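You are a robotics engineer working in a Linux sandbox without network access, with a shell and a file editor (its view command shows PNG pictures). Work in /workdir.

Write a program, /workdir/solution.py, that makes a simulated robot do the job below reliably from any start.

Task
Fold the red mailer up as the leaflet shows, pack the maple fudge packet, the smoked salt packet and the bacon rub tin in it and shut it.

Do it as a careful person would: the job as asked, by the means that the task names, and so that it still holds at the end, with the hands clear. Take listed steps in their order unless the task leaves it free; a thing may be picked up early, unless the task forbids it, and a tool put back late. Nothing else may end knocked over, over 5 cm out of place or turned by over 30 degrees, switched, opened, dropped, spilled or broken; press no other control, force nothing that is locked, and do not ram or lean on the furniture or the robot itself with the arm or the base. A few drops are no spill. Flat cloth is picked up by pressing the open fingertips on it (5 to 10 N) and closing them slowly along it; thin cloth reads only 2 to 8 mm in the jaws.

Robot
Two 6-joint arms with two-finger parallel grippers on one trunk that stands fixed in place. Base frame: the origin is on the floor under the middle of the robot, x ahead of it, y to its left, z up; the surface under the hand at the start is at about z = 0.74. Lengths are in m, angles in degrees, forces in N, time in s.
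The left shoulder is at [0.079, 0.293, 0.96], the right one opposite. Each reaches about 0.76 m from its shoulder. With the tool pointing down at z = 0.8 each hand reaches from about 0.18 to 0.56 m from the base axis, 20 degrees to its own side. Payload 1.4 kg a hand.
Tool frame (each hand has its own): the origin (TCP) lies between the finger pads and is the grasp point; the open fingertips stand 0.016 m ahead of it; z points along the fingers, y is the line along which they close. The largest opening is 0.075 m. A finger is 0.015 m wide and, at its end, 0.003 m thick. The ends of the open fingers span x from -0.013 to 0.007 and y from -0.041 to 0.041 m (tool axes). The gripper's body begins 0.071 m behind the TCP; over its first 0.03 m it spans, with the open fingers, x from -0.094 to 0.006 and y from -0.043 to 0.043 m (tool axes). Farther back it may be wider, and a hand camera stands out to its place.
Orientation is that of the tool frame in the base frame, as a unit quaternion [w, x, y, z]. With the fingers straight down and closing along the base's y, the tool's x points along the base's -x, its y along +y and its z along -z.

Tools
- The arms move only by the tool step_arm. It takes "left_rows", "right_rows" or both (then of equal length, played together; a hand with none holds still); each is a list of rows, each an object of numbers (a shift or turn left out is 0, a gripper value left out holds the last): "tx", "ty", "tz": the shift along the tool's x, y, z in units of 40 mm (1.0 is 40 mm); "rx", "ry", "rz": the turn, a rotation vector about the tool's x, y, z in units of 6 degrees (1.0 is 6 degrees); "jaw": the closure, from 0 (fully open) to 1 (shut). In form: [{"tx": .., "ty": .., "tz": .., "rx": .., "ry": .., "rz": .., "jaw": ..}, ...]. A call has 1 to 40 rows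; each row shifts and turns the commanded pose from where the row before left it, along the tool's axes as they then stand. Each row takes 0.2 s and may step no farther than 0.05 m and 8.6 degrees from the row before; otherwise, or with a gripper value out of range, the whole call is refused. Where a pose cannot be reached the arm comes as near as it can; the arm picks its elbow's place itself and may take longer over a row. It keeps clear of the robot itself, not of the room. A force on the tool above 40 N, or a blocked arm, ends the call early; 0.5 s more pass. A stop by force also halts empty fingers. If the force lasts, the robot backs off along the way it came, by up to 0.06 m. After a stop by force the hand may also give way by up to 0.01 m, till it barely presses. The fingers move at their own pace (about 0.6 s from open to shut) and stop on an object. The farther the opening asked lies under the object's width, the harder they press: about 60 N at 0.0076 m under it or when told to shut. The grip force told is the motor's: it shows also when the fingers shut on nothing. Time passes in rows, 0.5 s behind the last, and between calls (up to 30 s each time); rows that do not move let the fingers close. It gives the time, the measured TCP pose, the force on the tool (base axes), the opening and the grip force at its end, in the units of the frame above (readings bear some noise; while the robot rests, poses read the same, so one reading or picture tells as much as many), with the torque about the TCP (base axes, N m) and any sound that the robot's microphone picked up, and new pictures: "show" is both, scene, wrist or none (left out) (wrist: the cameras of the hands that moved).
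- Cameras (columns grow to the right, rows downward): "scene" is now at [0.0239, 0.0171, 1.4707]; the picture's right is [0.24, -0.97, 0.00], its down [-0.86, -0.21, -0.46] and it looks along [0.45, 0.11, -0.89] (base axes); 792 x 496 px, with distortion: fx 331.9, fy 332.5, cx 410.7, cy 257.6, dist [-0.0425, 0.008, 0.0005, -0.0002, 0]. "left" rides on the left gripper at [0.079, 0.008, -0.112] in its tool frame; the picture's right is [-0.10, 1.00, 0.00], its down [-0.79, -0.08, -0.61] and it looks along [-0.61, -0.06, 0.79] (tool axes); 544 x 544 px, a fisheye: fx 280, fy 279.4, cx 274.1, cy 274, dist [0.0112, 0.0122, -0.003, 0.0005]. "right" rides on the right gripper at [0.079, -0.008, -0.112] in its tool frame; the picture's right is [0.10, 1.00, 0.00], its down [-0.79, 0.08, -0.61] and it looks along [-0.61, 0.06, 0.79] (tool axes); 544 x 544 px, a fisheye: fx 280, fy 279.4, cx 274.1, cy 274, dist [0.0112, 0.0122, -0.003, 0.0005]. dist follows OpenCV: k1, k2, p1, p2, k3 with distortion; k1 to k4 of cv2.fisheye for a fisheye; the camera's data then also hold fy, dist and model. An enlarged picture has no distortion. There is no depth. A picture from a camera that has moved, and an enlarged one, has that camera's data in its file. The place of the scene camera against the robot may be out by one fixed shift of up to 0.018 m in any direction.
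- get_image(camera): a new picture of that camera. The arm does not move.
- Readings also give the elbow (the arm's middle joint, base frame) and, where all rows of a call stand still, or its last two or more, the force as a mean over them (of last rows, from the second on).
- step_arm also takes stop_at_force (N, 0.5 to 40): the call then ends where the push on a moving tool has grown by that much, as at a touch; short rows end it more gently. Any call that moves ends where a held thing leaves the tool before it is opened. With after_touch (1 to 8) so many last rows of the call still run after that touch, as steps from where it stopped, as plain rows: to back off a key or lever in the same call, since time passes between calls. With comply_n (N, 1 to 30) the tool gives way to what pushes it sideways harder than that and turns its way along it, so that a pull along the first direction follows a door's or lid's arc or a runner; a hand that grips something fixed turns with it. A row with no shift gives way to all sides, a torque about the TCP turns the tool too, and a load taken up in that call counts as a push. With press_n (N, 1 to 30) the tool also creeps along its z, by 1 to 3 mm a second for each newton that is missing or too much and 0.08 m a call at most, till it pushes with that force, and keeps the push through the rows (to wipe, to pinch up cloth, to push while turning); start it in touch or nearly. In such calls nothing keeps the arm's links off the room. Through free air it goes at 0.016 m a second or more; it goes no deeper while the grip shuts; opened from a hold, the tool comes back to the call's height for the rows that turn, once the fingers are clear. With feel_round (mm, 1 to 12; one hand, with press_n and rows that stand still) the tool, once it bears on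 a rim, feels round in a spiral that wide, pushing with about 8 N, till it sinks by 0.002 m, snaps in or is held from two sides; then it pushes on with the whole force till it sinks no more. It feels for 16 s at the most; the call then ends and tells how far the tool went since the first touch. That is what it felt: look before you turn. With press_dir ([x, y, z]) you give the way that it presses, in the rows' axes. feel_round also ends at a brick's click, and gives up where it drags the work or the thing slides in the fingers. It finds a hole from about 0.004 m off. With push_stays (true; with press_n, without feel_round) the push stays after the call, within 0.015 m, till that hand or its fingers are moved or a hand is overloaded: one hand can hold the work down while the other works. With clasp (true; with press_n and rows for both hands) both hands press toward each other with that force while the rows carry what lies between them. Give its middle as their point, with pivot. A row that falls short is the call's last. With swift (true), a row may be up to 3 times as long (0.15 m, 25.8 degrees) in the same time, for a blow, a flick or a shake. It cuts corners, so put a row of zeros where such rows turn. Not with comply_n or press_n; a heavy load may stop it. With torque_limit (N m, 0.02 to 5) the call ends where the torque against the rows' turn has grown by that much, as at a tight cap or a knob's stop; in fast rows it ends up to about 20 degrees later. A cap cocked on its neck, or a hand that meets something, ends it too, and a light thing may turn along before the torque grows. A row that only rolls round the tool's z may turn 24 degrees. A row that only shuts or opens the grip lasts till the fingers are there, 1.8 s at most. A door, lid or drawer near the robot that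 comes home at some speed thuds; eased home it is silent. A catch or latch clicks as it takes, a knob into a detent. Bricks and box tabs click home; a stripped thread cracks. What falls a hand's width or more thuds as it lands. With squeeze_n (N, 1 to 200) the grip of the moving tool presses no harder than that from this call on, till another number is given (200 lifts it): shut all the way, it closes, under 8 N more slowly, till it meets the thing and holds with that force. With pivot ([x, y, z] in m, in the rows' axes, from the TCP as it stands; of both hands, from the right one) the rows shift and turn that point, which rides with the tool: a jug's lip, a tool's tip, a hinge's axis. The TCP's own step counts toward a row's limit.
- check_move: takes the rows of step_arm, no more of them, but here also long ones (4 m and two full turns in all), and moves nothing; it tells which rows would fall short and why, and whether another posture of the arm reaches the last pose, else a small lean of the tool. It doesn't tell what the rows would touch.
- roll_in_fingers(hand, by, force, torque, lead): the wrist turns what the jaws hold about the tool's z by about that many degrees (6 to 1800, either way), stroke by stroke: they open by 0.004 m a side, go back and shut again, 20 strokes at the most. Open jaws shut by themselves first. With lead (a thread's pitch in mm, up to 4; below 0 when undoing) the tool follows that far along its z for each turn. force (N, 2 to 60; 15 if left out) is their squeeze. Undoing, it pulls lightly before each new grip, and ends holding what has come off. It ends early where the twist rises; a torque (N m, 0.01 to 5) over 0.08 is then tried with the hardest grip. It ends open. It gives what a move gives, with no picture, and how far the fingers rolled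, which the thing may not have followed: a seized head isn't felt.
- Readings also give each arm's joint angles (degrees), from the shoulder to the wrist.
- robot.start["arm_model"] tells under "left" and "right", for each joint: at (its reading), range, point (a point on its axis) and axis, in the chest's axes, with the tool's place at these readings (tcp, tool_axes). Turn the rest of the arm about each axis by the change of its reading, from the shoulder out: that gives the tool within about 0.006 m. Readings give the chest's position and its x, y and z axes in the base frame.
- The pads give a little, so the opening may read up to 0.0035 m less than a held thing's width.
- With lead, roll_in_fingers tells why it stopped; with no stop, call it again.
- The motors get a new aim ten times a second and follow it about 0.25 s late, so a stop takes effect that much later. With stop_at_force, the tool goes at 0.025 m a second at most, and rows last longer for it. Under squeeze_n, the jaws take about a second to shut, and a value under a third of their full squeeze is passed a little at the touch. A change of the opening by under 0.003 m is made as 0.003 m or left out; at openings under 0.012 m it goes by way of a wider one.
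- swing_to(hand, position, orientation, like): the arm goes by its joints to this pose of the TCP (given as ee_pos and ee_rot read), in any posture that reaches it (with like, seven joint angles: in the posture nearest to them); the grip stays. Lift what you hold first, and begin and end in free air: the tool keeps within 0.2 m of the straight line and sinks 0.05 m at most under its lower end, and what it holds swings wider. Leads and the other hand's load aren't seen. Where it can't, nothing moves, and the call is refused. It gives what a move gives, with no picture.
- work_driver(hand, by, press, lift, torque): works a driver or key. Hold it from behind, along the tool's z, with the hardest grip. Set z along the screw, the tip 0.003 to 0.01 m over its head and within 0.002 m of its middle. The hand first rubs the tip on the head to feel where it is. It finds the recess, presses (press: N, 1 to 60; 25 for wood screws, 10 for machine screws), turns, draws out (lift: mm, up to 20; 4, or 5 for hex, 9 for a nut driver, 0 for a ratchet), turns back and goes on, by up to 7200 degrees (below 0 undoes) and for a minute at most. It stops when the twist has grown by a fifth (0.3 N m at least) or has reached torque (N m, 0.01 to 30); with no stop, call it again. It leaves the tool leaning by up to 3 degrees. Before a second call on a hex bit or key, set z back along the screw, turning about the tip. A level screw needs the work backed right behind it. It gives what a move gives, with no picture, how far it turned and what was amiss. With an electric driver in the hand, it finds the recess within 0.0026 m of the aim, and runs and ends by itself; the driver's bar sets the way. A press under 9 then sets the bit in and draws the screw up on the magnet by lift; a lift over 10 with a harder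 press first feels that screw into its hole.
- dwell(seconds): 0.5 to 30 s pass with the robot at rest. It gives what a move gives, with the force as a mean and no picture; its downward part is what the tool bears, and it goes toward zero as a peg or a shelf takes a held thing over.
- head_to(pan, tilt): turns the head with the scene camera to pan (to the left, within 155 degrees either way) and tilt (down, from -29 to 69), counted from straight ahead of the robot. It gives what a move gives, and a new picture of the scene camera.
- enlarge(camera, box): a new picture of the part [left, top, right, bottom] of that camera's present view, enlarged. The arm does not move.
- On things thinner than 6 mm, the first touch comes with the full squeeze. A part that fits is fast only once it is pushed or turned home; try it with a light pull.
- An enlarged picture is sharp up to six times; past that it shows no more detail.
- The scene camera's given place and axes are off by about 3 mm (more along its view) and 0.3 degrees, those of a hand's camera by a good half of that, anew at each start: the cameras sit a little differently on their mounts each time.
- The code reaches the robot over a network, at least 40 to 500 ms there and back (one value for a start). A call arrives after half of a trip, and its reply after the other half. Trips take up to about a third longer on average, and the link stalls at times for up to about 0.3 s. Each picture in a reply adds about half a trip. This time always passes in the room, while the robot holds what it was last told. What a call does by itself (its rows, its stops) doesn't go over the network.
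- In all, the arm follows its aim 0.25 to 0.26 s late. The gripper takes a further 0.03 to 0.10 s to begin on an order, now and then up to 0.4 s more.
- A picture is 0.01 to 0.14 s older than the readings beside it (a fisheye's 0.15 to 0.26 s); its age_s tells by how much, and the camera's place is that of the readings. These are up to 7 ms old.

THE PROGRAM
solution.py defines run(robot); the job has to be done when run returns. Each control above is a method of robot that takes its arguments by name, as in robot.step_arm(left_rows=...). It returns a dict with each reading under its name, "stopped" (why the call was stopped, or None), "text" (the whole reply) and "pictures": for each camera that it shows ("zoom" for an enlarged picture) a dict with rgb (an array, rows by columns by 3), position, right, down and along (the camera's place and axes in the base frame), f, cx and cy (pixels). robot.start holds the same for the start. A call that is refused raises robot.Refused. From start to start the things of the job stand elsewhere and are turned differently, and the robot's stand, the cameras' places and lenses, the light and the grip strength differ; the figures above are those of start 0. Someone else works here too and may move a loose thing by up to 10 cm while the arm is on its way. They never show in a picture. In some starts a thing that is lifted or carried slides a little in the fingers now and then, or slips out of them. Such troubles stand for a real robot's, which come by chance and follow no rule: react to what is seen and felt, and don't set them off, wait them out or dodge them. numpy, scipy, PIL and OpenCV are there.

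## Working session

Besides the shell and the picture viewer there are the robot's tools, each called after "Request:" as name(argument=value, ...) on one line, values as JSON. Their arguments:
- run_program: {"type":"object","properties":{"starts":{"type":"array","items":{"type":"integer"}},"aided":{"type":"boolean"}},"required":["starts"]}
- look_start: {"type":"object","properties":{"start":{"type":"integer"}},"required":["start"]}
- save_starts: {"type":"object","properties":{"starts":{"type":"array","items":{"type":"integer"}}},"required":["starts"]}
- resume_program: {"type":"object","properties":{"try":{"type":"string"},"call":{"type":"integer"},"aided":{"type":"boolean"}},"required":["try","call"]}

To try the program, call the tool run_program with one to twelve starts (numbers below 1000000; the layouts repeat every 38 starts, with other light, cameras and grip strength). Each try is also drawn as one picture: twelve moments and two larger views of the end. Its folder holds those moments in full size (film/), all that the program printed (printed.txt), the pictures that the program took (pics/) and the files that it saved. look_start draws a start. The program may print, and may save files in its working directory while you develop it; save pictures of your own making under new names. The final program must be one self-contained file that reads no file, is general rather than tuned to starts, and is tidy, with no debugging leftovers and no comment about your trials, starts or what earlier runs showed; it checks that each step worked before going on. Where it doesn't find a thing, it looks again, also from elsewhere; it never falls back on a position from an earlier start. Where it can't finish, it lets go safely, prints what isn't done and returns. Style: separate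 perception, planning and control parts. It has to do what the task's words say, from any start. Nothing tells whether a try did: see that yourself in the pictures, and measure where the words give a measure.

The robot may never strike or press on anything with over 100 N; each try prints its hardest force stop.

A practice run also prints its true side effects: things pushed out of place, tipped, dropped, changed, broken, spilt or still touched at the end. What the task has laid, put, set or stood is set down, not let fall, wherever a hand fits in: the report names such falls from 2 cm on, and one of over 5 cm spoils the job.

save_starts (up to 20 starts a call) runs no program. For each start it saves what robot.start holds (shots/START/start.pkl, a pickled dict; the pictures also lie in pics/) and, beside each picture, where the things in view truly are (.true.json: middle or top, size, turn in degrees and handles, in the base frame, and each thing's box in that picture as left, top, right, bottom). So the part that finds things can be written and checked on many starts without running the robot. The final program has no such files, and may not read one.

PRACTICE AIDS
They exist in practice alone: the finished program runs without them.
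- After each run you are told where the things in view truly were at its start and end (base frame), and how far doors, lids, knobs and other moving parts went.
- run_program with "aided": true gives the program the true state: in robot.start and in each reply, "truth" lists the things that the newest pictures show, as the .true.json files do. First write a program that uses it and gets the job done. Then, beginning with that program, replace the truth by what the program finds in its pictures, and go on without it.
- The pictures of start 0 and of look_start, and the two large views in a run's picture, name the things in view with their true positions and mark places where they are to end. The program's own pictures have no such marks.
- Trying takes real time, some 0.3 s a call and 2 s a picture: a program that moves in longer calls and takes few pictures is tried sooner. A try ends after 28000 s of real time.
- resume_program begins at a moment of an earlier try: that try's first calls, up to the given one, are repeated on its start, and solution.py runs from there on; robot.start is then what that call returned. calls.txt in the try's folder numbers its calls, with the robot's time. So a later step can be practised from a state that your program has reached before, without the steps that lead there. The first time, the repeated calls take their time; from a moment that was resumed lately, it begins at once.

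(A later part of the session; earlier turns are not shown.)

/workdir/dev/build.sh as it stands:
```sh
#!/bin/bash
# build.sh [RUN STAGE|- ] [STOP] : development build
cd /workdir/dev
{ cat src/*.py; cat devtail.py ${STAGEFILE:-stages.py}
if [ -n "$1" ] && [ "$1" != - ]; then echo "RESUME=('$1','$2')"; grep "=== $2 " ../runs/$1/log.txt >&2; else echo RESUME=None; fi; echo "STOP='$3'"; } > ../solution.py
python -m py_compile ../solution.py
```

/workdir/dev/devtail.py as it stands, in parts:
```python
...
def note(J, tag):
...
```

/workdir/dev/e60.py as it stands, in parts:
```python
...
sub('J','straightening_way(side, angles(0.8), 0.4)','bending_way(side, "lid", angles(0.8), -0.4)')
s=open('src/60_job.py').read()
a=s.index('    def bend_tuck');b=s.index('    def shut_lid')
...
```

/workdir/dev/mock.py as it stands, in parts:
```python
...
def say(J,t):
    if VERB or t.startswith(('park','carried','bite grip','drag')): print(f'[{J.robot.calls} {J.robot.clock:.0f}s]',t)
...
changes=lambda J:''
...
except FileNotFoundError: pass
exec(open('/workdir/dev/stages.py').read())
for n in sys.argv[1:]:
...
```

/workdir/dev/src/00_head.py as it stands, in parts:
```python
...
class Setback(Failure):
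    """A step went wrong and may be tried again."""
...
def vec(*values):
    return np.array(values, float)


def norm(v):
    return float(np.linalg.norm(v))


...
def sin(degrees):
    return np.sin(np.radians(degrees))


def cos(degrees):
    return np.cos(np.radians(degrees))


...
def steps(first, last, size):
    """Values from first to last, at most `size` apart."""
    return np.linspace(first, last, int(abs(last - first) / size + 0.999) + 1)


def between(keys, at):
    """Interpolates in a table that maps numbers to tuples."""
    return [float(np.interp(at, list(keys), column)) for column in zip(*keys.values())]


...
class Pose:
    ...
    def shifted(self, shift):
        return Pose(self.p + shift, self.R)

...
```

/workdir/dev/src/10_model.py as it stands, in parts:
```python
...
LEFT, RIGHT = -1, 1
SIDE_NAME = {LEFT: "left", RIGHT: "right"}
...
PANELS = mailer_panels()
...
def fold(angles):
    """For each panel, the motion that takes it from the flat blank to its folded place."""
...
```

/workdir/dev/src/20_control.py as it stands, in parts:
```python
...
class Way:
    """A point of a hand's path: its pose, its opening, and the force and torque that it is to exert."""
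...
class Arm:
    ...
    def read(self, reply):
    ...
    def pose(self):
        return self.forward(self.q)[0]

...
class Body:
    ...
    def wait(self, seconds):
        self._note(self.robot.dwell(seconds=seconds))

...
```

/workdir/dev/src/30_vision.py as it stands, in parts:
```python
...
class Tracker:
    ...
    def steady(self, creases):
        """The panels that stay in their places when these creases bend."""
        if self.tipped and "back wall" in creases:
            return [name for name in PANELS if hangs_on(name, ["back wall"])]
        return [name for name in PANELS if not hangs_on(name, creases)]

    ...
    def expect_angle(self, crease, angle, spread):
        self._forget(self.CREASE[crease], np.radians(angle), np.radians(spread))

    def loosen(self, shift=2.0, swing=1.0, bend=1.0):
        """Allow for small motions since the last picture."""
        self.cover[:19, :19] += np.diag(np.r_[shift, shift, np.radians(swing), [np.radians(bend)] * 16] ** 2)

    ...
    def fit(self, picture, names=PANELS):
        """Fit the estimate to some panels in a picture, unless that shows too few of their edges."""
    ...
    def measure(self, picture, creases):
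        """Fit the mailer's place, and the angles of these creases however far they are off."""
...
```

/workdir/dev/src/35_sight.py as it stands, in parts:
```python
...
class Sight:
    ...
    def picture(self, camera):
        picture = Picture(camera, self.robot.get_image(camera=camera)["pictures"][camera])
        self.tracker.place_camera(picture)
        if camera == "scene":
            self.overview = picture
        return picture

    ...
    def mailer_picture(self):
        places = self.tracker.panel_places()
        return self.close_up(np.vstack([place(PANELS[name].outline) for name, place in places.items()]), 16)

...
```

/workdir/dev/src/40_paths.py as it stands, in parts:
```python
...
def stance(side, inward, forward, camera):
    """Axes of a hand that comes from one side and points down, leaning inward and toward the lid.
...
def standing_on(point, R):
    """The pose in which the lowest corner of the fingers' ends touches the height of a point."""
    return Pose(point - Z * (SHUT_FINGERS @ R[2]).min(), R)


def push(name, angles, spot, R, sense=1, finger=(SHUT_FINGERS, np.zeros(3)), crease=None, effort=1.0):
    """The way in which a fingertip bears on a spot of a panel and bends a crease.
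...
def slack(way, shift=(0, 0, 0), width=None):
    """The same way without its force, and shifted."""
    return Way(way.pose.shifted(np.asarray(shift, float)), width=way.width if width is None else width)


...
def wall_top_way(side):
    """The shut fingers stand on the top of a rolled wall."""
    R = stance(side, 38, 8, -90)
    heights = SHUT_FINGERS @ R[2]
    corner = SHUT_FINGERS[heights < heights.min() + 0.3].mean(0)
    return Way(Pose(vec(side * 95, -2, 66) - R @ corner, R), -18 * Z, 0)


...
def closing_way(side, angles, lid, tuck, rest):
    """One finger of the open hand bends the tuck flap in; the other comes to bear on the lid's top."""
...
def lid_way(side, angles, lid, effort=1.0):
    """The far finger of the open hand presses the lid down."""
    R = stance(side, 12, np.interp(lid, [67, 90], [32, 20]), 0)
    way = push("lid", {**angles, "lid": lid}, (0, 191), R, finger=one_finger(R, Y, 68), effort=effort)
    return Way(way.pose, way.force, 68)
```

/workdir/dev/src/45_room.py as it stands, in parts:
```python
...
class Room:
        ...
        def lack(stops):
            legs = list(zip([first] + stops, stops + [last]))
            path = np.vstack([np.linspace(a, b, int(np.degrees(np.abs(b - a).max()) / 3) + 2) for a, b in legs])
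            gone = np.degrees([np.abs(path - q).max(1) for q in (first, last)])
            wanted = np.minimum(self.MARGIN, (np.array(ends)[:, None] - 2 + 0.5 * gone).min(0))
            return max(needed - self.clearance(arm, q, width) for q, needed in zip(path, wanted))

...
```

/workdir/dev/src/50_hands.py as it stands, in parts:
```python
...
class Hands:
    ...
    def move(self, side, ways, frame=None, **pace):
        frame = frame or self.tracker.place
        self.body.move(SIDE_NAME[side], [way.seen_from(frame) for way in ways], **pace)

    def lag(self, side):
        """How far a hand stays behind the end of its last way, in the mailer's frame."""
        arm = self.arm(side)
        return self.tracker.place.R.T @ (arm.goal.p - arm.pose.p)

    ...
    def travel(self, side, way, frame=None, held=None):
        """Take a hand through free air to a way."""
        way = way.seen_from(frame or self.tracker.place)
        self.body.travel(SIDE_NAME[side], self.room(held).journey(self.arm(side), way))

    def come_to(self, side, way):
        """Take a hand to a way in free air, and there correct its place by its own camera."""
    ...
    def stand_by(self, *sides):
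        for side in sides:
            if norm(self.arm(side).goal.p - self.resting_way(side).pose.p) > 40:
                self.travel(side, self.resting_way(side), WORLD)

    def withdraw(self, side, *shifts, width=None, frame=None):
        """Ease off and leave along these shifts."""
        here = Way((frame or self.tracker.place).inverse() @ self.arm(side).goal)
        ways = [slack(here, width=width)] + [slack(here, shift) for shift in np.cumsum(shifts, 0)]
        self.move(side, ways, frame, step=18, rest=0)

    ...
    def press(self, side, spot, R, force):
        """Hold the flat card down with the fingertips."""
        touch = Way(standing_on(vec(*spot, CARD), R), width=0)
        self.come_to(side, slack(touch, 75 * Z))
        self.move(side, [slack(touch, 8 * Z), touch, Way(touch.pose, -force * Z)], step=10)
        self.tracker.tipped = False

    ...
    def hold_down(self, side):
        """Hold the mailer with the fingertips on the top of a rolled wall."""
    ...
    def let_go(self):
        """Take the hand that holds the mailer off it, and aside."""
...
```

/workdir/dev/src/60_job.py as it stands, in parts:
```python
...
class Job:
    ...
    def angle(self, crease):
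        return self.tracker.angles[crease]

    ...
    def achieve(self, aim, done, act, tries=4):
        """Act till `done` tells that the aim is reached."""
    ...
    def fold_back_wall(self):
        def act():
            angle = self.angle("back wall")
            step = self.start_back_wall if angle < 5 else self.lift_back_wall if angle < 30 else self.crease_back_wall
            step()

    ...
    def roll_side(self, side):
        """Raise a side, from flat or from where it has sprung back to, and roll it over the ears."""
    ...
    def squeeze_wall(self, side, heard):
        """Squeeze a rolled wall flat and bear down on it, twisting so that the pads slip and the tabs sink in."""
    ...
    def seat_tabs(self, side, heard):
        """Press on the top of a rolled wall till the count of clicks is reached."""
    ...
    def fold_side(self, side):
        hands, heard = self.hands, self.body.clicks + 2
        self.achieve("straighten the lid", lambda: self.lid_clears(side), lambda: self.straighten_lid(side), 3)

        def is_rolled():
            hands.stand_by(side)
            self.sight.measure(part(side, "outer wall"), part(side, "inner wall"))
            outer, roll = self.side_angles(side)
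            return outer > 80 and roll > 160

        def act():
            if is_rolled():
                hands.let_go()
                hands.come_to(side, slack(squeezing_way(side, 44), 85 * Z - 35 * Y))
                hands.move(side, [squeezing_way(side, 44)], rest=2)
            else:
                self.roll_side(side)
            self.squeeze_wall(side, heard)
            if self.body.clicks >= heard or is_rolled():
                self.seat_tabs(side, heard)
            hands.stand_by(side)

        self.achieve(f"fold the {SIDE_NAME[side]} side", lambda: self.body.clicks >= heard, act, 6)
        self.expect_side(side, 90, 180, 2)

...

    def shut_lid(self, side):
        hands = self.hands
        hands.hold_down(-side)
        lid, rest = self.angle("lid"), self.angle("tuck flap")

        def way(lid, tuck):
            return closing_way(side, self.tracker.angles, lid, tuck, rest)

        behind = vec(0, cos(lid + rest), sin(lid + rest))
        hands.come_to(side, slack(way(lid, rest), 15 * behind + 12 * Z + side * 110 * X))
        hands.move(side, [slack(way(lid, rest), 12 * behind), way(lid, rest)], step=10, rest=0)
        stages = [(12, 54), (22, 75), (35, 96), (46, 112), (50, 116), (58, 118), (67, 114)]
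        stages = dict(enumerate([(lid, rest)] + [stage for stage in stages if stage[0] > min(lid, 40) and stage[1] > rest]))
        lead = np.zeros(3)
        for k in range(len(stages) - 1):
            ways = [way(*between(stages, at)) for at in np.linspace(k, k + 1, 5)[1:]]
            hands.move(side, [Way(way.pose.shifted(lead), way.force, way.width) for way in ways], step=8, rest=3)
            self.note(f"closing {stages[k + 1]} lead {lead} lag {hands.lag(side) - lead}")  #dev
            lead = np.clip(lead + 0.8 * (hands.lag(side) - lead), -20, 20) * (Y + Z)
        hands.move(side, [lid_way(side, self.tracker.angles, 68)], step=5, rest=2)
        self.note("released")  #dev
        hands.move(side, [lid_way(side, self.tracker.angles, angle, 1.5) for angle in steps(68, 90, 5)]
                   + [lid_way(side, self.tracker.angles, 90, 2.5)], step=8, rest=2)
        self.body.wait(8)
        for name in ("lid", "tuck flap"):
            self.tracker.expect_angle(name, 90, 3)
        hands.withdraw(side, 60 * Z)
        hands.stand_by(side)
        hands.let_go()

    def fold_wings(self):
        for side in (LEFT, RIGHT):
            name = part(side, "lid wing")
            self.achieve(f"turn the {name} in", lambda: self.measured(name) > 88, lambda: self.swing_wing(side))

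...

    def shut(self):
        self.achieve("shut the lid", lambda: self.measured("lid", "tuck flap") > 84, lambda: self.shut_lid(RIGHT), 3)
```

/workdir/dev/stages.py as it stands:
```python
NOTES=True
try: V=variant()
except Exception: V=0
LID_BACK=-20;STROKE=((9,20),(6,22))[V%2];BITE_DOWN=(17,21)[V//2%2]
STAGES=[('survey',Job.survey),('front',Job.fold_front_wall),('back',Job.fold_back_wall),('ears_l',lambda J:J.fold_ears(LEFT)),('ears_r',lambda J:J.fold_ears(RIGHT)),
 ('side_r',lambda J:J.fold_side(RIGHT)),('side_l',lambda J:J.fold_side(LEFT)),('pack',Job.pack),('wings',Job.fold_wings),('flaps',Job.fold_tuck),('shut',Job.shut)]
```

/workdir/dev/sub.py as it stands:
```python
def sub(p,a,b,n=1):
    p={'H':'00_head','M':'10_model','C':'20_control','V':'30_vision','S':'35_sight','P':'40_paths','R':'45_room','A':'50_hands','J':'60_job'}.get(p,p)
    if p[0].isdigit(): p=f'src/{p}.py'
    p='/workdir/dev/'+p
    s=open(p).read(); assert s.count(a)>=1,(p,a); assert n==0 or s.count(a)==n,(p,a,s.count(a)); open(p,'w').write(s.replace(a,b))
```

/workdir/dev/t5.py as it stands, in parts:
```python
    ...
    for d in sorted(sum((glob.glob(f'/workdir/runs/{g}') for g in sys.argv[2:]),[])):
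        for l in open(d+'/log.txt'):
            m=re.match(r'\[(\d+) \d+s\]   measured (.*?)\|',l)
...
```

```bash
cd /workdir/dev; python - <<'E'
from sub import sub
sub('S','''        if tracker.fit(picture, tracker.steady(creases)) and tracker.measure(self.mailer_picture(), creases):
            return True
''','''        if tracker.fit(picture, tracker.steady(creases)):
            tracker.loosen(6, 2)
            if tracker.measure(self.mailer_picture(), creases):
                return True
''')
# lift_back_wall
sub('J','''        hands, last = self.hands, 86
        hands.press(LEFT, (-45, -4), stance(LEFT, 15, 15, 0), 18)
        self.sight.measure()

        def way(angle):
            R = stance(RIGHT, *between({13: (54, 0, -90), 30: (58, -5, -90), 60: (58, -20, -90)}, angle))
            return push("right lid wing", {"back wall": angle}, (118, 186), R, crease="back wall")

        floor = standing_on(vec(118, 188, 1), way(0).pose.R)
''','''        hands, name, last = self.hands, "right lid wing", 80
        hands.press(LEFT, (-45, -4), stance(LEFT, 15, 15, 0), 18)
        self.sight.measure()
        wing = np.clip(self.angle(name), 0, 20)

        def way(angle):
            R = stance(RIGHT, *between({13: (54, 0, -90), 30: (58, -5, -90), 60: (58, -20, -90)}, angle))
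            return push(name, {"back wall": angle, name: 20 + 0.7 * wing}, (112 - 0.9 * wing, 186), R, crease="back wall")

        floor = standing_on(vec(118 - 0.5 * wing, 188, 1), way(0).pose.R)
''')
sub('J','[way(angle) for angle in steps(16, last, 7)]','[way(angle) for angle in steps(13, last, 7)]')
sub('J','''self.tracker.expect_angle("right lid wing", 10, 6)''','''self.tracker.expect_angle(name, wing + 10, 6)''')
# straighten_lid
sub('J','''1: (97, LID_BACK)}''','''1: (97, 1.7 * np.clip(self.angle("lid"), -10, 0) - 20)}''')
sub('J','''self.angle("back wall") > 84 and''','''self.angle("back wall") > 81 and''')
sub('J','(BITE_DOWN, 5)','(19, 5)')
E
grep -n "bite \|BITE" ../runs/056_start*/log.txt | grep -v grip | awk -F: '{print $1, $3}' | sed 's/..\/runs\/056_start//; s/\/log.txt//' | awk '{printf "%s%s", ($1!=p?"\n"$1": ":""), $5" "; p=$1}'
```

```text
305: 0.5 9.6 -20.0 -12.9 28.5 36.5 68.7 
309: 0.0 10.4 22.4 67.6 
310: 1.0 10.6 21.0 67.9 
349: 1.6 7.0 -20.0 28.8 58.3 
350: 0.5 7.6 12.0 48.0 27.8 55.0 
352: 1.6 8.2 12.2 25.4 38.1 
392: -0.5 -0.2 5.2 13.2 39.3 
393: 0.4 1.1 -20.0 -20.0 -20.0 13.3 36.0 27.2 29.6 51.2 
394: 1.1 10.0 27.9 64.0 
433: -0.2 2.3 9.9 21.8 51.3 
434: -0.7 1.1 1.3 -0.4 10.0 -0.5 stopped 10.0 25.0 62.0 4.8 17.2 49.3 4.8 17.2 49.3 6.0 19.1 -0.3 10.0 25.0 5.4 18.0 -4.1 10.0 25.0 5.4 18.1 52.1 5.9 18.9 -3.9 10.0 25.0 5.3 17.9 51.6 5.5 18.3 52.9 
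```

```bash
cd /workdir/dev; python - <<'E'
from sub import sub
sub('J','''        hands, heard = self.hands, self.body.clicks + 2
        self.achieve("straighten''','''        """Fold a side till both its tabs have clicked, or till it stays down under repeated pressing."""
        hands, heard, pressings = self.hands, self.body.clicks + 2, 0
        self.achieve("straighten''')
sub('J','''        def act():
            if is_rolled():
                hands.let_go()''','''        def act():
            nonlocal pressings
            if is_rolled():
                hands.let_go()''')
sub('J','''                self.roll_side(side)
            self.squeeze_wall(side, heard)
            if self.body.clicks >= heard or is_rolled():
                self.seat_tabs(side, heard)
            hands.stand_by(side)

        self.achieve(f"fold the {SIDE_NAME[side]} side", lambda: self.body.clicks >= heard, act, 6)
''','''                pressings = 0
                self.roll_side(side)
            self.squeeze_wall(side, heard)
            if self.body.clicks >= heard or is_rolled():
                self.seat_tabs(side, heard)
                pressings += 1
            hands.stand_by(side)

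        def is_seated():
            return self.body.clicks >= heard or pressings >= 3 and is_rolled()

        self.achieve(f"fold the {SIDE_NAME[side]} side", is_seated, act, 7)
''')
s=open('src/60_job.py').read()
a=s.index('    def shut_lid(self, side):');b=s.index('    def fold_wings(self):')
s=s[:a]+'''    def tuck_in(self, side):
        """Bring the lid forward by its tuck flap and bend that till its edge will pass behind the front wall.

        On the way the other hand's camera measures both creases, and the finger is led ahead by what they lack.
        """
        hands, name, lead = self.hands, "tuck flap", vec(0, 4, 10)
        rest = self.angle(name)

        def way(stage):
            way = closing_way(side, self.tracker.angles, *stage, rest)
            return Way(way.pose.shifted(lead), way.force, way.width)

        def go(first, last):
            hands.move(side, [way(between({0: first, 1: last}, share)) for share in steps(0.25, 1, 0.25)], step=8, rest=3)
            self.note(f"closing {last} lead {lead} lag {hands.lag(side) - lead}")  #dev
            return last

        def spot(lid, tuck):
            return fold({**self.tracker.angles, "lid": lid, name: tuck})[name](PANELS[name].hinge + 30 * Y)

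        def look(stage):
            self.tracker.expect_angle("lid", stage[0], 7)
            self.tracker.expect_angle(name, stage[1], 15)
            self.sight.look(SIDE_NAME[-side], "lid", name)
            self.say(f"   seen {self.angle('back wall'):.0f} {self.angle('lid'):.0f} {self.angle(name):.0f}")  #dev
            self.sight.picture(SIDE_NAME[side])  #dev
            return self.angle("lid"), self.angle(name)

        stage = self.angle("lid"), rest
        touch, behind = closing_way(side, self.tracker.angles, *stage, rest), vec(0, cos(sum(stage)), sin(sum(stage)))
        hands.come_to(side, slack(touch, 15 * behind + 12 * Z + side * 110 * X))
        hands.move(side, [slack(touch, 12 * behind), touch], step=10, rest=0)
        for aim in [(22, 75), (35, 96)] + 4 * [(46, 112)]:
            stage = go(stage, np.maximum(aim, stage))
            seen = look(stage)
            lead += 0.8 * (spot(*stage) - spot(*seen))
            lead *= min(1, 45 / norm(lead))
            if seen[1] > 104 and sum(seen) > 148:
                break
        else:
            raise Setback("the tuck flap does not bend far enough")
        for aim in (50, 116), (58, 118), (67, 114):
            stage = go(stage, np.maximum(aim, (stage[0], 0)))
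            look(stage)  #dev

    def shut_lid(self, side):
        hands = self.hands
        hands.hold_down(-side)
        self.tuck_in(side)
        hands.move(side, [lid_way(side, self.tracker.angles, 68)], step=5, rest=2)
        self.note("released")  #dev
        hands.move(side, [lid_way(side, self.tracker.angles, angle, 1.5) for angle in steps(68, 90, 5)]
                   + [lid_way(side, self.tracker.angles, 90, 2.5)], step=8, rest=2)
        self.body.wait(8)
        for name in ("lid", "tuck flap"):
            self.tracker.expect_angle(name, 90, 3)
        hands.withdraw(side, 60 * Z)
        hands.stand_by(side)

'''+s[b:]
a=s.index('    def shut(self):')
s=s[:a]+'''    def is_shut(self):
        """Once the lid has come forward, it is measured from the side."""
        hands = self.hands
        if self.angle("lid") < 20:
            return False
        hands.let_go()
        hands.travel(LEFT, slack(wall_top_way(LEFT), 60 * Z + LEFT * 50 * X))
        self.sight.look("left", "lid", "tuck flap")
        self.say(f"side view {self.angle('back wall'):.0f} {self.angle('lid'):.0f} {self.angle('tuck flap'):.0f} {changes(self)}")  #dev
        return self.angle("back wall") + self.angle("lid") > 174 and self.angle("tuck flap") > 80

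    def shut(self):
        self.achieve("shut the lid", self.is_shut, lambda: self.shut_lid(RIGHT), 4)
        self.hands.stand_by(LEFT, RIGHT)

'''
open('src/60_job.py','w').write(s)
open('stages.py','w').write('NOTES=True\n'+''.join(open('stages.py').readlines()[4:])) if False else None
E
sed -i '/^try: V=variant/d;/^except Exception: V=0/d;/^LID_BACK/d' stages.py; cat stages.py; cat mock.py | head -80
```

```text
NOTES=True
STAGES=[('survey',Job.survey),('front',Job.fold_front_wall),('back',Job.fold_back_wall),('ears_l',lambda J:J.fold_ears(LEFT)),('ears_r',lambda J:J.fold_ears(RIGHT)),
 ('side_r',lambda J:J.fold_side(RIGHT)),('side_l',lambda J:J.fold_side(LEFT)),('pack',Job.pack),('wings',Job.fold_wings),('flaps',Job.fold_tuck),('shut',Job.shut)]
"""kinematic dry run: the world does what the program expects.  python mock.py layouts..."""
import sys,glob,pickle,json,time,traceback
for _f in sorted(glob.glob('/workdir/dev/src/*.py')): exec(compile(open(_f).read(),_f,'exec'))
np.set_printoptions(precision=0,suppress=True,linewidth=200)
def truth_of(n):
    o={}
    for f in glob.glob(f'/workdir/shots/{n}/pics/*.true.json'):
        j=json.load(open(f))
        for t in (j if isinstance(j,list) else j['things']): o[t['name']]=t
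    return o
VERB=len(sys.argv)==2
def where(): return '>'.join(f.name for f in traceback.extract_stack() if f.name not in('achieve','__init__') and (hasattr(Job,f.name) or hasattr(Hands,f.name)))[-50:]
class Mock:
    def __init__(s,n): s.start=pickle.load(open(f'/workdir/shots/{n}/start.pkl','rb'));s.T=truth_of(n);s.n=int(n);s.clock=0;s.calls=0;s.held={};s.low=(99,'')
    def reply(s):
        r=dict(stopped=None,text='');w=where();s.calls+=1
        for h,a in J.body.arms.items():
            p=a.chain.forward(a.goal_q)[0]@Pose(-16*Z);x,y,z,ww=Rotation.from_matrix(p.R).as_quat()
            r[f'{h}_ee_pos']=(p.p+740*Z)/1000;r[f'{h}_ee_rot']=[ww,x,y,z];q=np.zeros(7);q[Chain.JOINTS]=np.degrees(a.goal_q);r[f'{h}_joint angles']=q
            wd=max(a.width_sent,2.2)
            for i,pl in J.sight.items.items():
                if a.width_sent<1 and 'pick_up' in w and norm(pl.p-a.goal.p)<25: s.held[h]=i
            if a.width_sent>1: s.held.pop(h,None)
            if h in s.held: wd=s.held[h].width-1.5
            r[f'{h}_width']=wd/1000;r[f'{h}_contact_force']=[0,0,0]
            if a.load[2]<-9 and 'seat_tabs' in w: r['text']='heard click click'
            if 'squeeze_wall' in w and a.width_sent<1: r[f'{h}_width']=.0085
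        return r
    def step_arm(s,**k):
        s.clock+=.2*max(len(k.get('left_rows',[])),len(k.get('right_rows',[])))+.8;return s.reply()
    def dwell(s,seconds): s.clock+=seconds;return s.reply()
    def head_to(s,**k): pass
def say(J,t):
    if VERB or t.startswith(('park','carried','bite grip','drag')): print(f'[{J.robot.calls} {J.robot.clock:.0f}s]',t)
Job.say=say;Job.item_note=lambda J,t:None;Job.note=lambda J,t:None
_solve=Arm.solve;MISSED={}
def solve(s,pose,q=None):
    q,m=_solve(s,pose,q)
    if m>3 and sys._getframe(1).f_code.co_name.startswith('rows') and m>MISSED.get(where(),0)+10: MISSED[where()]=m;print('   MISS',s.name,round(m),pose.p.round(),np.degrees(q).round(),where())
    return q,m
Arm.solve=solve
def find_mailer(s,creases=(),anywhere=False):
    m=J.robot.T['red mailer'];s.overview=Picture('scene',J.robot.start['pictures']['scene']);tr=s.tracker
    tr.expect_place(Pose.flat(m['centre'][0]*1000,m['centre'][1]*1000,m['yaw']),5,2)
    a={h:Arm(h,J.robot.start) for h in HANDS};t=Tracker(a);t.restore(tr.snapshot());t.fit(s.overview)
    s.table=Table(s.overview,t.spheres(),mailer_mask(BENCH,s.overview.pose.p,t.panel_places()))
    fs=[f for f in sorted(glob.glob('/workdir/runs/05[3-9]*/c_survey.pkl')+glob.glob('/workdir/runs/0[6-9]*/c_survey.pkl')) if int(f.split('start')[1].split('/')[0])%38==J.robot.n]
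    if fs: vars(s.table).update(pickle.load(open(fs[-1],'rb'))['table'])
    else: print('   (no survey)')
    for i in ITEMS:
        m=J.robot.T.get(i.name)
        s.items[i]=Pose.flat(m['centre'][0]*1000,m['centre'][1]*1000,m['yaw']) if m else Pose.flat(450,-400+130*ITEMS.index(i)*0+800*(i is FUDGE),0)
    return True
Sight.find_mailer=find_mailer;Sight.map_table=lambda s:None
for f in('picture','look','measure','close_up'): setattr(Sight,f,lambda s,*a,**k:None)
Sight.find_item=Sight.check_item=lambda s,*a,**k:True
_drag=Hands.drag
def drag(s,item,shift):
    say(J,f'drag {item and item.name} by {shift}');_drag(s,item,shift)
    if item: s.sight.items[item]=s.sight.items[item].shifted(shift)
    else: s.tracker.expect_place(s.tracker.place.shifted(shift*.8),5,2)
changes=lambda J:''
Hands.drag=drag
try: exec(open('/workdir/dev/mock_extra.py').read())
except FileNotFoundError: pass
exec(open('/workdir/dev/stages.py').read())
for n in sys.argv[1:]:
    print('####',n);J=Job(Mock(n));t=time.time();MISSED.clear()
    try:
        for name,f in STAGES: f(J)
    except Failure as e: print('FAILURE',e)
    except Exception: traceback.print_exc(file=sys.stdout)
    print(f'end {J.robot.calls} calls {J.robot.clock:.0f}s cpu {time.time()-t:.0f}')
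```

```bash
cd /workdir/dev; cat mock_extra.py 2>/dev/null; (timeout 500 python mock.py 18 19 2>&1 | tail -30) ; ./build.sh - -
```

```text
[84 284s] carried 1 50 4 to [400.   0.   0.] -90
   journey left 1 -9 [170.  45.]
   journey left 1 -2 [21. 19.]
   journey left 1 -6 [ 42. 170.]
   journey right 2 -2 [21. 20.]
   journey right 1 -5 [ 42. 170.]
   journey left 2 -2 [21. 17.]
   journey left 1 -2 [ 43. 170.]
   journey left 1 -1 [170.  12.]
   journey left 1 -2 [ 26. 170.]
end 279 calls 855s cpu 10
#### 19
   (no survey)
[2 7s] park maple fudge packet [489. 308.   0.] -33 -> [428. 352.   0.] 0
   journey left 1 -2 [23. 23.]
[11 27s] bite grip -1 32 ease 12
[39 110s] carried 1 32 6 to [400.  -0.   0.] -112
   journey right 1 -3 [170.  42.]
[77 261s] carried 1 50 4 to [400.   0.   0.] -90
   journey left 1 -9 [170.  45.]
   journey left 2 -2 [21. 19.]
   journey left 1 -6 [ 42. 170.]
   journey right 2 -2 [21. 20.]
   journey right 1 -5 [ 42. 170.]
[207 631s] drag smoked salt packet by [ 89. -12.   0.]
   journey left 2 -2 [21. 17.]
   journey left 1 -2 [ 43. 170.]
   journey left 1 -1 [170.  12.]
   journey left 1 -2 [ 26. 170.]
end 276 calls 848s cpu 10
```

Request:
run_program(starts=[474,475,478,480,481,482,483,484,485,486,487,488], aided=true)

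```text
start 474: the program ran to its end; ended at 1155 s after 608 calls; force stops 0; side effects: none; picture: runs/064_start474/film.png
truly, at the start (base frame, m): red mailer middle [0.379, -0.074, 0.741], turned -49.0 degrees; maple fudge packet middle [0.342, 0.262, 0.749], turned -160.0 degrees; red mailer inside top [0.382, -0.072, 0.743], turned -49.0 degrees; smoked salt packet middle [0.441, 0.361, 0.749], turned -150.0 degrees; bacon rub tin middle [0.433, -0.345, 0.749], turned 49.0 degrees; red mailer left back ear middle [0.366, 0.073, 0.741], turned to 0.0 degrees (shut 90.0, open 0.0); red mailer left wall top middle [0.271, 0.051, 0.741], turned to 0.0 degrees (shut 90.0, open 0.0); red mailer left inner wall middle [0.249, 0.077, 0.741], turned to 0.0 degrees (shut 90.0, open 0.0); red mailer left outer wall middle [0.294, 0.024, 0.741], turned to -0.0 degrees (shut 90.0, open 0.0); red mailer left lid wing middle [0.439, 0.123, 0.741], turned to 0.0 degrees (shut 90.0, open 0.0); red mailer left front ear middle [0.235, -0.04, 0.741], turned to -0.0 degrees (shut 90.0, open 0.0); red mailer front wall middle [0.313, -0.132, 0.741], turned to 0.0 degrees (shut 90.0, open 0.0); red mailer back wall middle [0.446, -0.017, 0.741], turned to -0.0 degrees (shut 90.0, open 0.0); red mailer lid middle [0.511, 0.04, 0.741], turned to -0.0 degrees (shut 90.0, open 0.0); red mailer right front ear middle [0.392, -0.222, 0.741], turned to -0.0 degrees (shut 90.0, open 0.0); red mailer tuck flap middle [0.574, 0.094, 0.741], turned to -0.0 degrees (shut 90.0, open 0.0)
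truly, at the end (base frame, m): red mailer middle [0.409, 0.001, 0.741], turned -75.0 degrees; maple fudge packet middle [0.397, 0.057, 0.752], turned 13.0 degrees; red mailer inside top [0.413, 0.002, 0.743], turned -75.0 degrees; smoked salt packet middle [0.41, 0.01, 0.752], turned -167.0 degrees; bacon rub tin middle [0.415, -0.047, 0.752], turned 5.0 degrees; red mailer left lid wing middle [0.386, 0.082, 0.817], turned to 97.9 degrees (shut 90.0, open 0.0); red mailer left wall top middle [0.385, 0.093, 0.804], turned to 92.5 degrees (shut 90.0, open 0.0); red mailer left outer wall middle [0.384, 0.096, 0.773], turned to 89.6 degrees (shut 90.0, open 0.0); red mailer left inner wall middle [0.386, 0.089, 0.773], turned to 86.9 degrees (shut 90.0, open 0.0); red mailer lid middle [0.42, 0.004, 0.836], turned to 55.4 degrees (shut 90.0, open 0.0); red mailer tuck flap middle [0.362, -0.011, 0.891], turned to -22.3 degrees (shut 90.0, open 0.0); red mailer front wall middle [0.354, -0.014, 0.773], turned to 89.2 degrees (shut 90.0, open 0.0); red mailer back wall middle [0.464, 0.015, 0.773], turned to 89.7 degrees (shut 90.0, open 0.0); red mailer right lid wing middle [0.428, -0.081, 0.817], turned to 96.8 degrees (shut 90.0, open 0.0); red mailer right wall top middle [0.433, -0.091, 0.805], turned to 87.0 degrees (shut 90.0, open 0.0); red mailer right inner wall middle [0.432, -0.088, 0.774], turned to 92.4 degrees (shut 90.0, open 0.0)
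truly, parts that move: red mailer left back ear turns from 90 (shut) to 0 (open) degrees: 0 at the start, -33.5 to 158.6 on the way, 90 at the end; red mailer left wall top turns from 90 (shut) to 0 (open) degrees: 0 at the start, -0.5 to 93.6 on the way, 92.5 at the end; red mailer left inner wall turns from 90 (shut) to 0 (open) degrees: 0 at the start, 0 to 108.2 on the way, 86.9 at the end; red mailer left outer wall turns from 90 (shut) to 0 (open) degrees: -0 at the start, -0 to 90.4 on the way, 89.6 at the end; red mailer left lid wing turns from 90 (shut) to 0 (open) degrees: 0 at the start, -0.1 to 168.8 on the way, 97.9 at the end; red mailer left front ear turns from 90 (shut) to 0 (open) degrees: -0 at the start, -20.2 to 161.7 on the way, 89.6 at the end; red mailer front wall turns from 90 (shut) to 0 (open) degrees: 0 at the start, 0 to 145.3 on the way, 89.2 at the end; red mailer back wall turns from 90 (shut) to 0 (open) degrees: -0 at the start, -0.1 to 149.7 on the way, 89.7 at the end

start 475: the program ran to its end; ended at 1329 s after 595 calls; force stops 4, the hardest at 40 N; side effects: none; picture: runs/064_start475/film.png
truly, at the start (base frame, m): red mailer middle [0.332, 0.019, 0.741], turned -75.0 degrees; maple fudge packet middle [0.489, 0.308, 0.749], turned -33.0 degrees; red mailer inside top [0.336, 0.02, 0.743], turned -75.0 degrees; smoked salt packet middle [0.237, 0.378, 0.749], turned 104.0 degrees; bacon rub tin middle [0.297, -0.361, 0.749], turned 33.0 degrees; red mailer right front ear middle [0.28, -0.12, 0.741], turned to -0.0 degrees (shut 90.0, open 0.0); red mailer front wall middle [0.247, -0.004, 0.741], turned to 0.0 degrees (shut 90.0, open 0.0); red mailer right outer wall middle [0.366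, -0.107, 0.741], turned to -0.0 degrees (shut 90.0, open 0.0); red mailer right wall top middle [0.375, -0.141, 0.741], turned to 0.0 degrees (shut 90.0, open 0.0); red mailer right inner wall middle [0.384, -0.174, 0.741], turned to 0.0 degrees (shut 90.0, open 0.0); red mailer left inner wall middle [0.281, 0.211, 0.741], turned to 0.0 degrees (shut 90.0, open 0.0); red mailer left wall top middle [0.289, 0.178, 0.741], turned to 0.0 degrees (shut 90.0, open 0.0); red mailer right back ear middle [0.447, -0.075, 0.741], turned to 0.0 degrees (shut 90.0, open 0.0); red mailer back wall middle [0.417, 0.041, 0.741], turned to -0.0 degrees (shut 90.0, open 0.0); red mailer left outer wall middle [0.298, 0.144, 0.741], turned to -0.0 degrees (shut 90.0, open 0.0); red mailer left front ear middle [0.217, 0.112, 0.741], turned to -0.0 degrees (shut 90.0, open 0.0)
truly, at the end (base frame, m): red mailer middle [0.452, 0.01, 0.741], turned -90.0 degrees; maple fudge packet middle [0.45, 0.068, 0.752], turned -5.0 degrees; smoked salt packet middle [0.446, 0.018, 0.752], turned 1.0 degrees; bacon rub tin middle [0.428, -0.039, 0.752], turned 32.0 degrees; red mailer left lid wing middle [0.448, 0.096, 0.816], turned to 93.6 degrees (shut 90.0, open 0.0); red mailer left wall top middle [0.451, 0.105, 0.805], turned to 88.9 degrees (shut 90.0, open 0.0); red mailer left outer wall middle [0.451, 0.109, 0.773], turned to 89.6 degrees (shut 90.0, open 0.0); red mailer left inner wall middle [0.452, 0.101, 0.774], turned to 90.5 degrees (shut 90.0, open 0.0); red mailer lid middle [0.462, 0.01, 0.835], turned to 54.7 degrees (shut 90.0, open 0.0); red mailer tuck flap middle [0.389, 0.01, 0.87], turned to 25.6 degrees (shut 90.0, open 0.0); red mailer back wall middle [0.508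, 0.01, 0.773], turned to 91.2 degrees (shut 90.0, open 0.0); red mailer front wall middle [0.396, 0.01, 0.773], turned to 90.9 degrees (shut 90.0, open 0.0); red mailer right lid wing middle [0.449, -0.077, 0.816], turned to 90.1 degrees (shut 90.0, open 0.0); red mailer right wall top middle [0.452, -0.085, 0.805], turned to 86.9 degrees (shut 90.0, open 0.0); red mailer right inner wall middle [0.452, -0.081, 0.774], turned to 92.4 degrees (shut 90.0, open 0.0); red mailer right outer wall middle [0.452, -0.089, 0.773], turned to 89.6 degrees (shut 90.0, open 0.0)
truly, parts that move: red mailer right front ear turns from 90 (shut) to 0 (open) degrees: -0 at the start, -14 to 165.4 on the way, 89.5 at the end; red mailer front wall turns from 90 (shut) to 0 (open) degrees: 0 at the start, 0 to 143.1 on the way, 90.9 at the end; red mailer right outer wall turns from 90 (shut) to 0 (open) degrees: -0 at the start, -0 to 90.8 on the way, 89.6 at the end; red mailer right wall top turns from 90 (shut) to 0 (open) degrees: 0 at the start, -0.3 to 89.5 on the way, 86.9 at the end; red mailer right inner wall turns from 90 (shut) to 0 (open) degrees: 0 at the start, -0.3 to 110 on the way, 92.4 at the end; red mailer left inner wall turns from 90 (shut) to 0 (open) degrees: 0 at the start, -0.1 to 106.3 on the way, 90.5 at the end; red mailer left wall top turns from 90 (shut) to 0 (open) degrees: 0 at the start, -0.5 to 98.1 on the way, 88.9 at the end; red mailer right back ear turns from 90 (shut) to 0 (open) degrees: 0 at the start, -26.4 to 163.3 on the way, 89.5 at the end

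start 478: the program ran to its end; ended at 285 s after 133 calls; force stops 0; side effects: none; picture: runs/064_start478/film.png
truly, at the start (base frame, m): red mailer middle [0.437, 0.035, 0.741], turned -103.0 degrees; maple fudge packet middle [0.291, 0.266, 0.749], turned 17.0 degrees; red mailer inside top [0.441, 0.034, 0.743], turned -103.0 degrees; smoked salt packet middle [0.39, 0.316, 0.749], turned -140.0 degrees; bacon rub tin middle [0.286, -0.276, 0.749], turned 146.0 degrees; red mailer right front ear middle [0.325, -0.062, 0.741], turned to -0.0 degrees (shut 90.0, open 0.0); red mailer left front ear middle [0.381, 0.172, 0.741], turned to -0.0 degrees (shut 90.0, open 0.0); red mailer right outer wall middle [0.407, -0.092, 0.741], turned to -0.0 degrees (shut 90.0, open 0.0); red mailer right wall top middle [0.399, -0.125, 0.741], turned to 0.0 degrees (shut 90.0, open 0.0); red mailer right inner wall middle [0.391, -0.159, 0.741], turned to 0.0 degrees (shut 90.0, open 0.0); red mailer left outer wall middle [0.467, 0.161, 0.741], turned to -0.0 degrees (shut 90.0, open 0.0); red mailer left wall top middle [0.475, 0.195, 0.741], turned to 0.0 degrees (shut 90.0, open 0.0); red mailer front wall middle [0.352, 0.055, 0.741], turned to 0.0 degrees (shut 90.0, open 0.0); red mailer left inner wall middle [0.483, 0.229, 0.741], turned to 0.0 degrees (shut 90.0, open 0.0); red mailer right back ear middle [0.493, -0.102, 0.741], turned to 0.0 degrees (shut 90.0, open 0.0); red mailer left back ear middle [0.549, 0.131, 0.741], turned to 0.0 degrees (shut 90.0, open 0.0)
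truly, at the end (base frame, m): red mailer middle [0.414, 0.009, 0.757], turned -110.0 degrees; maple fudge packet middle [0.464, 0.374, 0.749], turned -49.0 degrees; red mailer inside top [0.418, 0.007, 0.757], turned -110.0 degrees; smoked salt packet middle [0.349, 0.348, 0.749], turned 132.0 degrees; bacon rub tin middle [0.286, -0.276, 0.749], turned 146.0 degrees; copper coil middle [0.329, 0.619, 0.757], turned -90.0 degrees; coil rest middle [0.329, 0.619, 0.747], turned -90.0 degrees; large drip ring middle [0.329, -0.624, 0.746], turned -90.0 degrees; red mailer right inner wall middle [0.347, -0.179, 0.757], turned to -0.1 degrees (shut 90.0, open 0.0); red mailer left front ear middle [0.407, 0.138, 0.802], turned to -1.0 degrees (shut 90.0, open 0.0); red mailer left inner wall middle [0.481, 0.196, 0.758], turned to 0.1 degrees (shut 90.0, open 0.0); red mailer right wall top middle [0.359, -0.147, 0.757], turned to 0.0 degrees (shut 90.0, open 0.0); red mailer left wall top middle [0.469, 0.164, 0.757], turned to 0.1 degrees (shut 90.0, open 0.0); red mailer right front ear middle [0.327, -0.088, 0.802], turned to -1.0 degrees (shut 90.0, open 0.0); red mailer left outer wall middle [0.457, 0.131, 0.757], turned to 0.3 degrees (shut 90.0, open 0.0); pan support middle [0.509, -0.631, 0.767], turned -90.0 degrees
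truly, parts that move: red mailer right front ear turns from 90 (shut) to 0 (open) degrees: -0 at the start, -12.9 to -0 on the way, -1 at the end; red mailer left front ear turns from 90 (shut) to 0 (open) degrees: -0 at the start, -12.9 to -0 on the way, -1 at the end; red mailer right outer wall turns from 90 (shut) to 0 (open) degrees: -0 at the start, -0 to 0.7 on the way, 0.1 at the end; red mailer right wall top turns from 90 (shut) to 0 (open) degrees: 0 at the start, -0.1 to 0.1 on the way, 0 at the end; red mailer right inner wall turns from 90 (shut) to 0 (open) degrees: 0 at the start, -0.1 to 0 on the way, -0.1 at the end; red mailer left outer wall turns from 90 (shut) to 0 (open) degrees: -0 at the start, -0 to 2.6 on the way, 0.3 at the end; red mailer left wall top turns from 90 (shut) to 0 (open) degrees: 0 at the start, 0 to 0.1 on the way, 0.1 at the end; red mailer front wall turns from 90 (shut) to 0 (open) degrees: 0 at the start, 0 to 142.6 on the way, 84.5 at the end

start 480: the program ran to its end; ended at 1023 s after 446 calls; force stops 0; side effects: none; picture: runs/064_start480/film.png
truly, at the start (base frame, m): red mailer middle [0.359, -0.07, 0.741], turned -105.0 degrees; maple fudge packet middle [0.315, 0.212, 0.749], turned -29.0 degrees; red mailer inside top [0.363, -0.071, 0.743], turned -105.0 degrees; smoked salt packet middle [0.547, 0.28, 0.749], turned -88.0 degrees; bacon rub tin middle [0.451, -0.329, 0.749], turned 58.0 degrees; copper coil middle [0.279, 0.569, 0.757], turned -90.0 degrees; red mailer right outer wall middle [0.325, -0.196, 0.741], turned to -0.0 degrees (shut 90.0, open 0.0); red mailer right wall top middle [0.316, -0.23, 0.741], turned to 0.0 degrees (shut 90.0, open 0.0); coil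 rest middle [0.279, 0.569, 0.747], turned -90.0 degrees; red mailer right back ear middle [0.411, -0.209, 0.741], turned to 0.0 degrees (shut 90.0, open 0.0); red mailer right inner wall middle [0.307, -0.263, 0.741], turned to 0.0 degrees (shut 90.0, open 0.0); red mailer right front ear middle [0.244, -0.164, 0.741], turned to -0.0 degrees (shut 90.0, open 0.0); coil carrier middle [0.464, 0.569, 0.752], turned -78.0 degrees; red mailer back wall middle [0.444, -0.093, 0.741], turned to -0.0 degrees (shut 90.0, open 0.0); red mailer right lid wing middle [0.499, -0.222, 0.741], turned to 0.0 degrees (shut 90.0, open 0.0); red mailer front wall middle [0.274, -0.048, 0.741], turned to 0.0 degrees (shut 90.0, open 0.0)
truly, at the end (base frame, m): copper coil middle [0.279, 0.569, 0.757], turned -90.0 degrees; coil rest middle [0.279, 0.569, 0.747], turned -90.0 degrees; coil carrier middle [0.464, 0.569, 0.752], turned -78.0 degrees; large drip ring middle [0.279, -0.674, 0.746], turned -90.0 degrees; red mailer right wall top middle [0.409, -0.096, 0.805], turned to 88.8 degrees (shut 90.0, open 0.0); red mailer right front ear middle [0.377, -0.096, 0.772], turned to 89.5 degrees (shut 90.0, open 0.0); red mailer right outer wall middle [0.409, -0.099, 0.773], turned to 89.6 degrees (shut 90.0, open 0.0); red mailer left wall top middle [0.408, 0.095, 0.804], turned to 93.2 degrees (shut 90.0, open 0.0); red mailer right inner wall middle [0.409, -0.092, 0.774], turned to 90.6 degrees (shut 90.0, open 0.0); red mailer right lid wing middle [0.41, -0.085, 0.779], turned to 97.5 degrees (shut 90.0, open 0.0); red mailer left outer wall middle [0.408, 0.098, 0.773], turned to 89.6 degrees (shut 90.0, open 0.0); red mailer left inner wall middle [0.408, 0.091, 0.773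], turned to 86.1 degrees (shut 90.0, open 0.0); pan support middle [0.459, -0.681, 0.767], turned -90.0 degrees; red mailer left lid wing middle [0.409, 0.083, 0.779], turned to 99.3 degrees (shut 90.0, open 0.0); red mailer front wall middle [0.351, -0.001, 0.773], turned to 89.4 degrees (shut 90.0, open 0.0); red mailer lid middle [0.409, -0.001, 0.802], turned to 91.5 degrees (shut 90.0, open 0.0)
truly, parts that move: red mailer right outer wall turns from 90 (shut) to 0 (open) degrees: -0 at the start, -0 to 90.2 on the way, 89.6 at the end; red mailer right wall top turns from 90 (shut) to 0 (open) degrees: 0 at the start, -0.1 to 97.3 on the way, 88.8 at the end; red mailer right back ear turns from 90 (shut) to 0 (open) degrees: 0 at the start, -31.3 to 166.1 on the way, 89.5 at the end; red mailer right inner wall turns from 90 (shut) to 0 (open) degrees: 0 at the start, 0 to 109.3 on the way, 90.6 at the end; red mailer right front ear turns from 90 (shut) to 0 (open) degrees: -0 at the start, -15 to 163.6 on the way, 89.5 at the end; red mailer back wall turns from 90 (shut) to 0 (open) degrees: -0 at the start, -0.3 to 149.1 on the way, 90.9 at the end; red mailer right lid wing turns from 90 (shut) to 0 (open) degrees: 0 at the start, 0 to 165.6 on the way, 97.5 at the end; red mailer front wall turns from 90 (shut) to 0 (open) degrees: 0 at the start, 0 to 143.5 on the way, 89.4 at the end

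start 481: the program ran to its end; ended at 1325 s after 598 calls; force stops 0; side effects: none; picture: runs/064_start481/film.png
truly, at the start (base frame, m): red mailer middle [0.452, -0.05, 0.741], turned -95.0 degrees; maple fudge packet middle [0.732, 0.203, 0.749], turned 123.0 degrees; red mailer inside top [0.456, -0.05, 0.743], turned -95.0 degrees; smoked salt packet middle [0.537, 0.264, 0.749], turned 95.0 degrees; bacon rub tin middle [0.619, -0.305, 0.749], turned 127.0 degrees; red mailer left front ear middle [0.376, 0.077, 0.741], turned to -0.0 degrees (shut 90.0, open 0.0); red mailer left outer wall middle [0.463, 0.079, 0.741], turned to -0.0 degrees (shut 90.0, open 0.0); red mailer left wall top middle [0.466, 0.114, 0.741], turned to 0.0 degrees (shut 90.0, open 0.0); red mailer front wall middle [0.364, -0.042, 0.741], turned to 0.0 degrees (shut 90.0, open 0.0); red mailer left inner wall middle [0.47, 0.148, 0.741], turned to 0.0 degrees (shut 90.0, open 0.0); red mailer left back ear middle [0.549, 0.062, 0.741], turned to 0.0 degrees (shut 90.0, open 0.0); red mailer right front ear middle [0.354, -0.162, 0.741], turned to -0.0 degrees (shut 90.0, open 0.0); large drip ring middle [0.429, -0.624, 0.746], turned -90.0 degrees; red mailer back wall middle [0.539, -0.058, 0.741], turned to -0.0 degrees (shut 90.0, open 0.0); red mailer right outer wall middle [0.44, -0.18, 0.741], turned to -0.0 degrees (shut 90.0, open 0.0); red mailer right inner wall middle [0.434, -0.248, 0.741], turned to 0.0 degrees (shut 90.0, open 0.0)
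truly, at the end (base frame, m): red mailer middle [0.508, 0.031, 0.741], turned -34.0 degrees; maple fudge packet middle [0.465, 0.061, 0.752], turned -125.0 degrees; smoked salt packet middle [0.507, 0.032, 0.752], turned -127.0 degrees; bacon rub tin middle [0.536, -0.023, 0.752], turned 177.0 degrees; red mailer left wall top middle [0.429, 0.084, 0.804], turned to 92.1 degrees (shut 90.0, open 0.0); red mailer left lid wing middle [0.437, 0.076, 0.817], turned to 98.9 degrees (shut 90.0, open 0.0); red mailer left outer wall middle [0.426, 0.086, 0.773], turned to 89.6 degrees (shut 90.0, open 0.0); red mailer left inner wall middle [0.432, 0.082, 0.773], turned to 87.2 degrees (shut 90.0, open 0.0); red mailer lid middle [0.514, 0.04, 0.835], turned to 55.9 degrees (shut 90.0, open 0.0); red mailer tuck flap middle [0.474, -0.02, 0.86], turned to 46.1 degrees (shut 90.0, open 0.0); red mailer back wall middle [0.539, 0.078, 0.773], turned to 89.8 degrees (shut 90.0, open 0.0); red mailer front wall middle [0.477, -0.016, 0.773], turned to 90.6 degrees (shut 90.0, open 0.0); red mailer right lid wing middle [0.577, -0.018, 0.817], turned to 96.6 degrees (shut 90.0, open 0.0); red mailer right wall top middle [0.587, -0.022, 0.805], turned to 87.3 degrees (shut 90.0, open 0.0); red mailer right inner wall middle [0.584, -0.02, 0.774], turned to 92.0 degrees (shut 90.0, open 0.0); red mailer right outer wall middle [0.59, -0.024, 0.773], turned to 89.6 degrees (shut 90.0, open 0.0)
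truly, parts that move: red mailer left front ear turns from 90 (shut) to 0 (open) degrees: -0 at the start, -17.6 to 162.3 on the way, 90.2 at the end; red mailer left outer wall turns from 90 (shut) to 0 (open) degrees: -0 at the start, -0 to 90.4 on the way, 89.6 at the end; red mailer left wall top turns from 90 (shut) to 0 (open) degrees: 0 at the start, -0.5 to 98.1 on the way, 92.1 at the end; red mailer front wall turns from 90 (shut) to 0 (open) degrees: 0 at the start, 0 to 144.3 on the way, 90.6 at the end; red mailer left inner wall turns from 90 (shut) to 0 (open) degrees: 0 at the start, -0.1 to 109.1 on the way, 87.2 at the end; red mailer left back ear turns from 90 (shut) to 0 (open) degrees: 0 at the start, -39.4 to 158.2 on the way, 89.5 at the end; red mailer right front ear turns from 90 (shut) to 0 (open) degrees: -0 at the start, -17.6 to 165.9 on the way, 89.5 at the end; red mailer back wall turns from 90 (shut) to 0 (open) degrees: -0 at the start, -0.8 to 151.2 on the way, 89.8 at the end

start 482: the program ran to its end; ended at 1257 s after 622 calls; force stops 0; side effects: none; picture: runs/064_start482/film.png
truly, at the start (base frame, m): red mailer middle [0.317, -0.031, 0.741], turned -106.0 degrees; maple fudge packet middle [0.515, 0.182, 0.749], turned 62.0 degrees; red mailer inside top [0.321, -0.033, 0.743], turned -106.0 degrees; smoked salt packet middle [0.341, 0.303, 0.749], turned 11.0 degrees; bacon rub tin middle [0.546, -0.244, 0.749], turned 82.0 degrees; red mailer right back ear middle [0.366, -0.171, 0.741], turned to 0.0 degrees (shut 90.0, open 0.0); red mailer left inner wall middle [0.373, 0.159, 0.741], turned to 0.0 degrees (shut 90.0, open 0.0); red mailer left wall top middle [0.364, 0.127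, 0.741], turned to 0.0 degrees (shut 90.0, open 0.0); red mailer right outer wall middle [0.28, -0.156, 0.741], turned to -0.0 degrees (shut 90.0, open 0.0); red mailer right wall top middle [0.27, -0.19, 0.741], turned to 0.0 degrees (shut 90.0, open 0.0); red mailer left outer wall middle [0.354, 0.093, 0.741], turned to -0.0 degrees (shut 90.0, open 0.0); red mailer right lid wing middle [0.453, -0.187, 0.741], turned to 0.0 degrees (shut 90.0, open 0.0); red mailer back wall middle [0.401, -0.057, 0.741], turned to -0.0 degrees (shut 90.0, open 0.0); red mailer right inner wall middle [0.26, -0.222, 0.741], turned to 0.0 degrees (shut 90.0, open 0.0); red mailer left front ear middle [0.268, 0.108, 0.741], turned to -0.0 degrees (shut 90.0, open 0.0); red mailer lid middle [0.484, -0.081, 0.741], turned to -0.0 degrees (shut 90.0, open 0.0)
truly, at the end (base frame, m): copper coil middle [0.279, 0.569, 0.757], turned -90.0 degrees; coil rest middle [0.279, 0.569, 0.747], turned -90.0 degrees; coil carrier middle [0.464, 0.569, 0.752], turned -78.0 degrees; large drip ring middle [0.279, -0.674, 0.746], turned -90.0 degrees; red mailer left wall top middle [0.387, 0.092, 0.804], turned to 94.0 degrees (shut 90.0, open 0.0); red mailer left outer wall middle [0.384, 0.093, 0.773], turned to 89.6 degrees (shut 90.0, open 0.0); red mailer left lid wing middle [0.398, 0.089, 0.779], turned to 95.9 degrees (shut 90.0, open 0.0); red mailer left inner wall middle [0.391, 0.091, 0.773], turned to 85.3 degrees (shut 90.0, open 0.0); pan support middle [0.459, -0.681, 0.767], turned -90.0 degrees; red mailer back wall middle [0.495, 0.115, 0.773], turned to 91.2 degrees (shut 90.0, open 0.0); red mailer lid middle [0.478, 0.062, 0.802], turned to 91.2 degrees (shut 90.0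, open 0.0); cooling fan middle [0.509, 0.714, 0.748], turned -84.0 degrees
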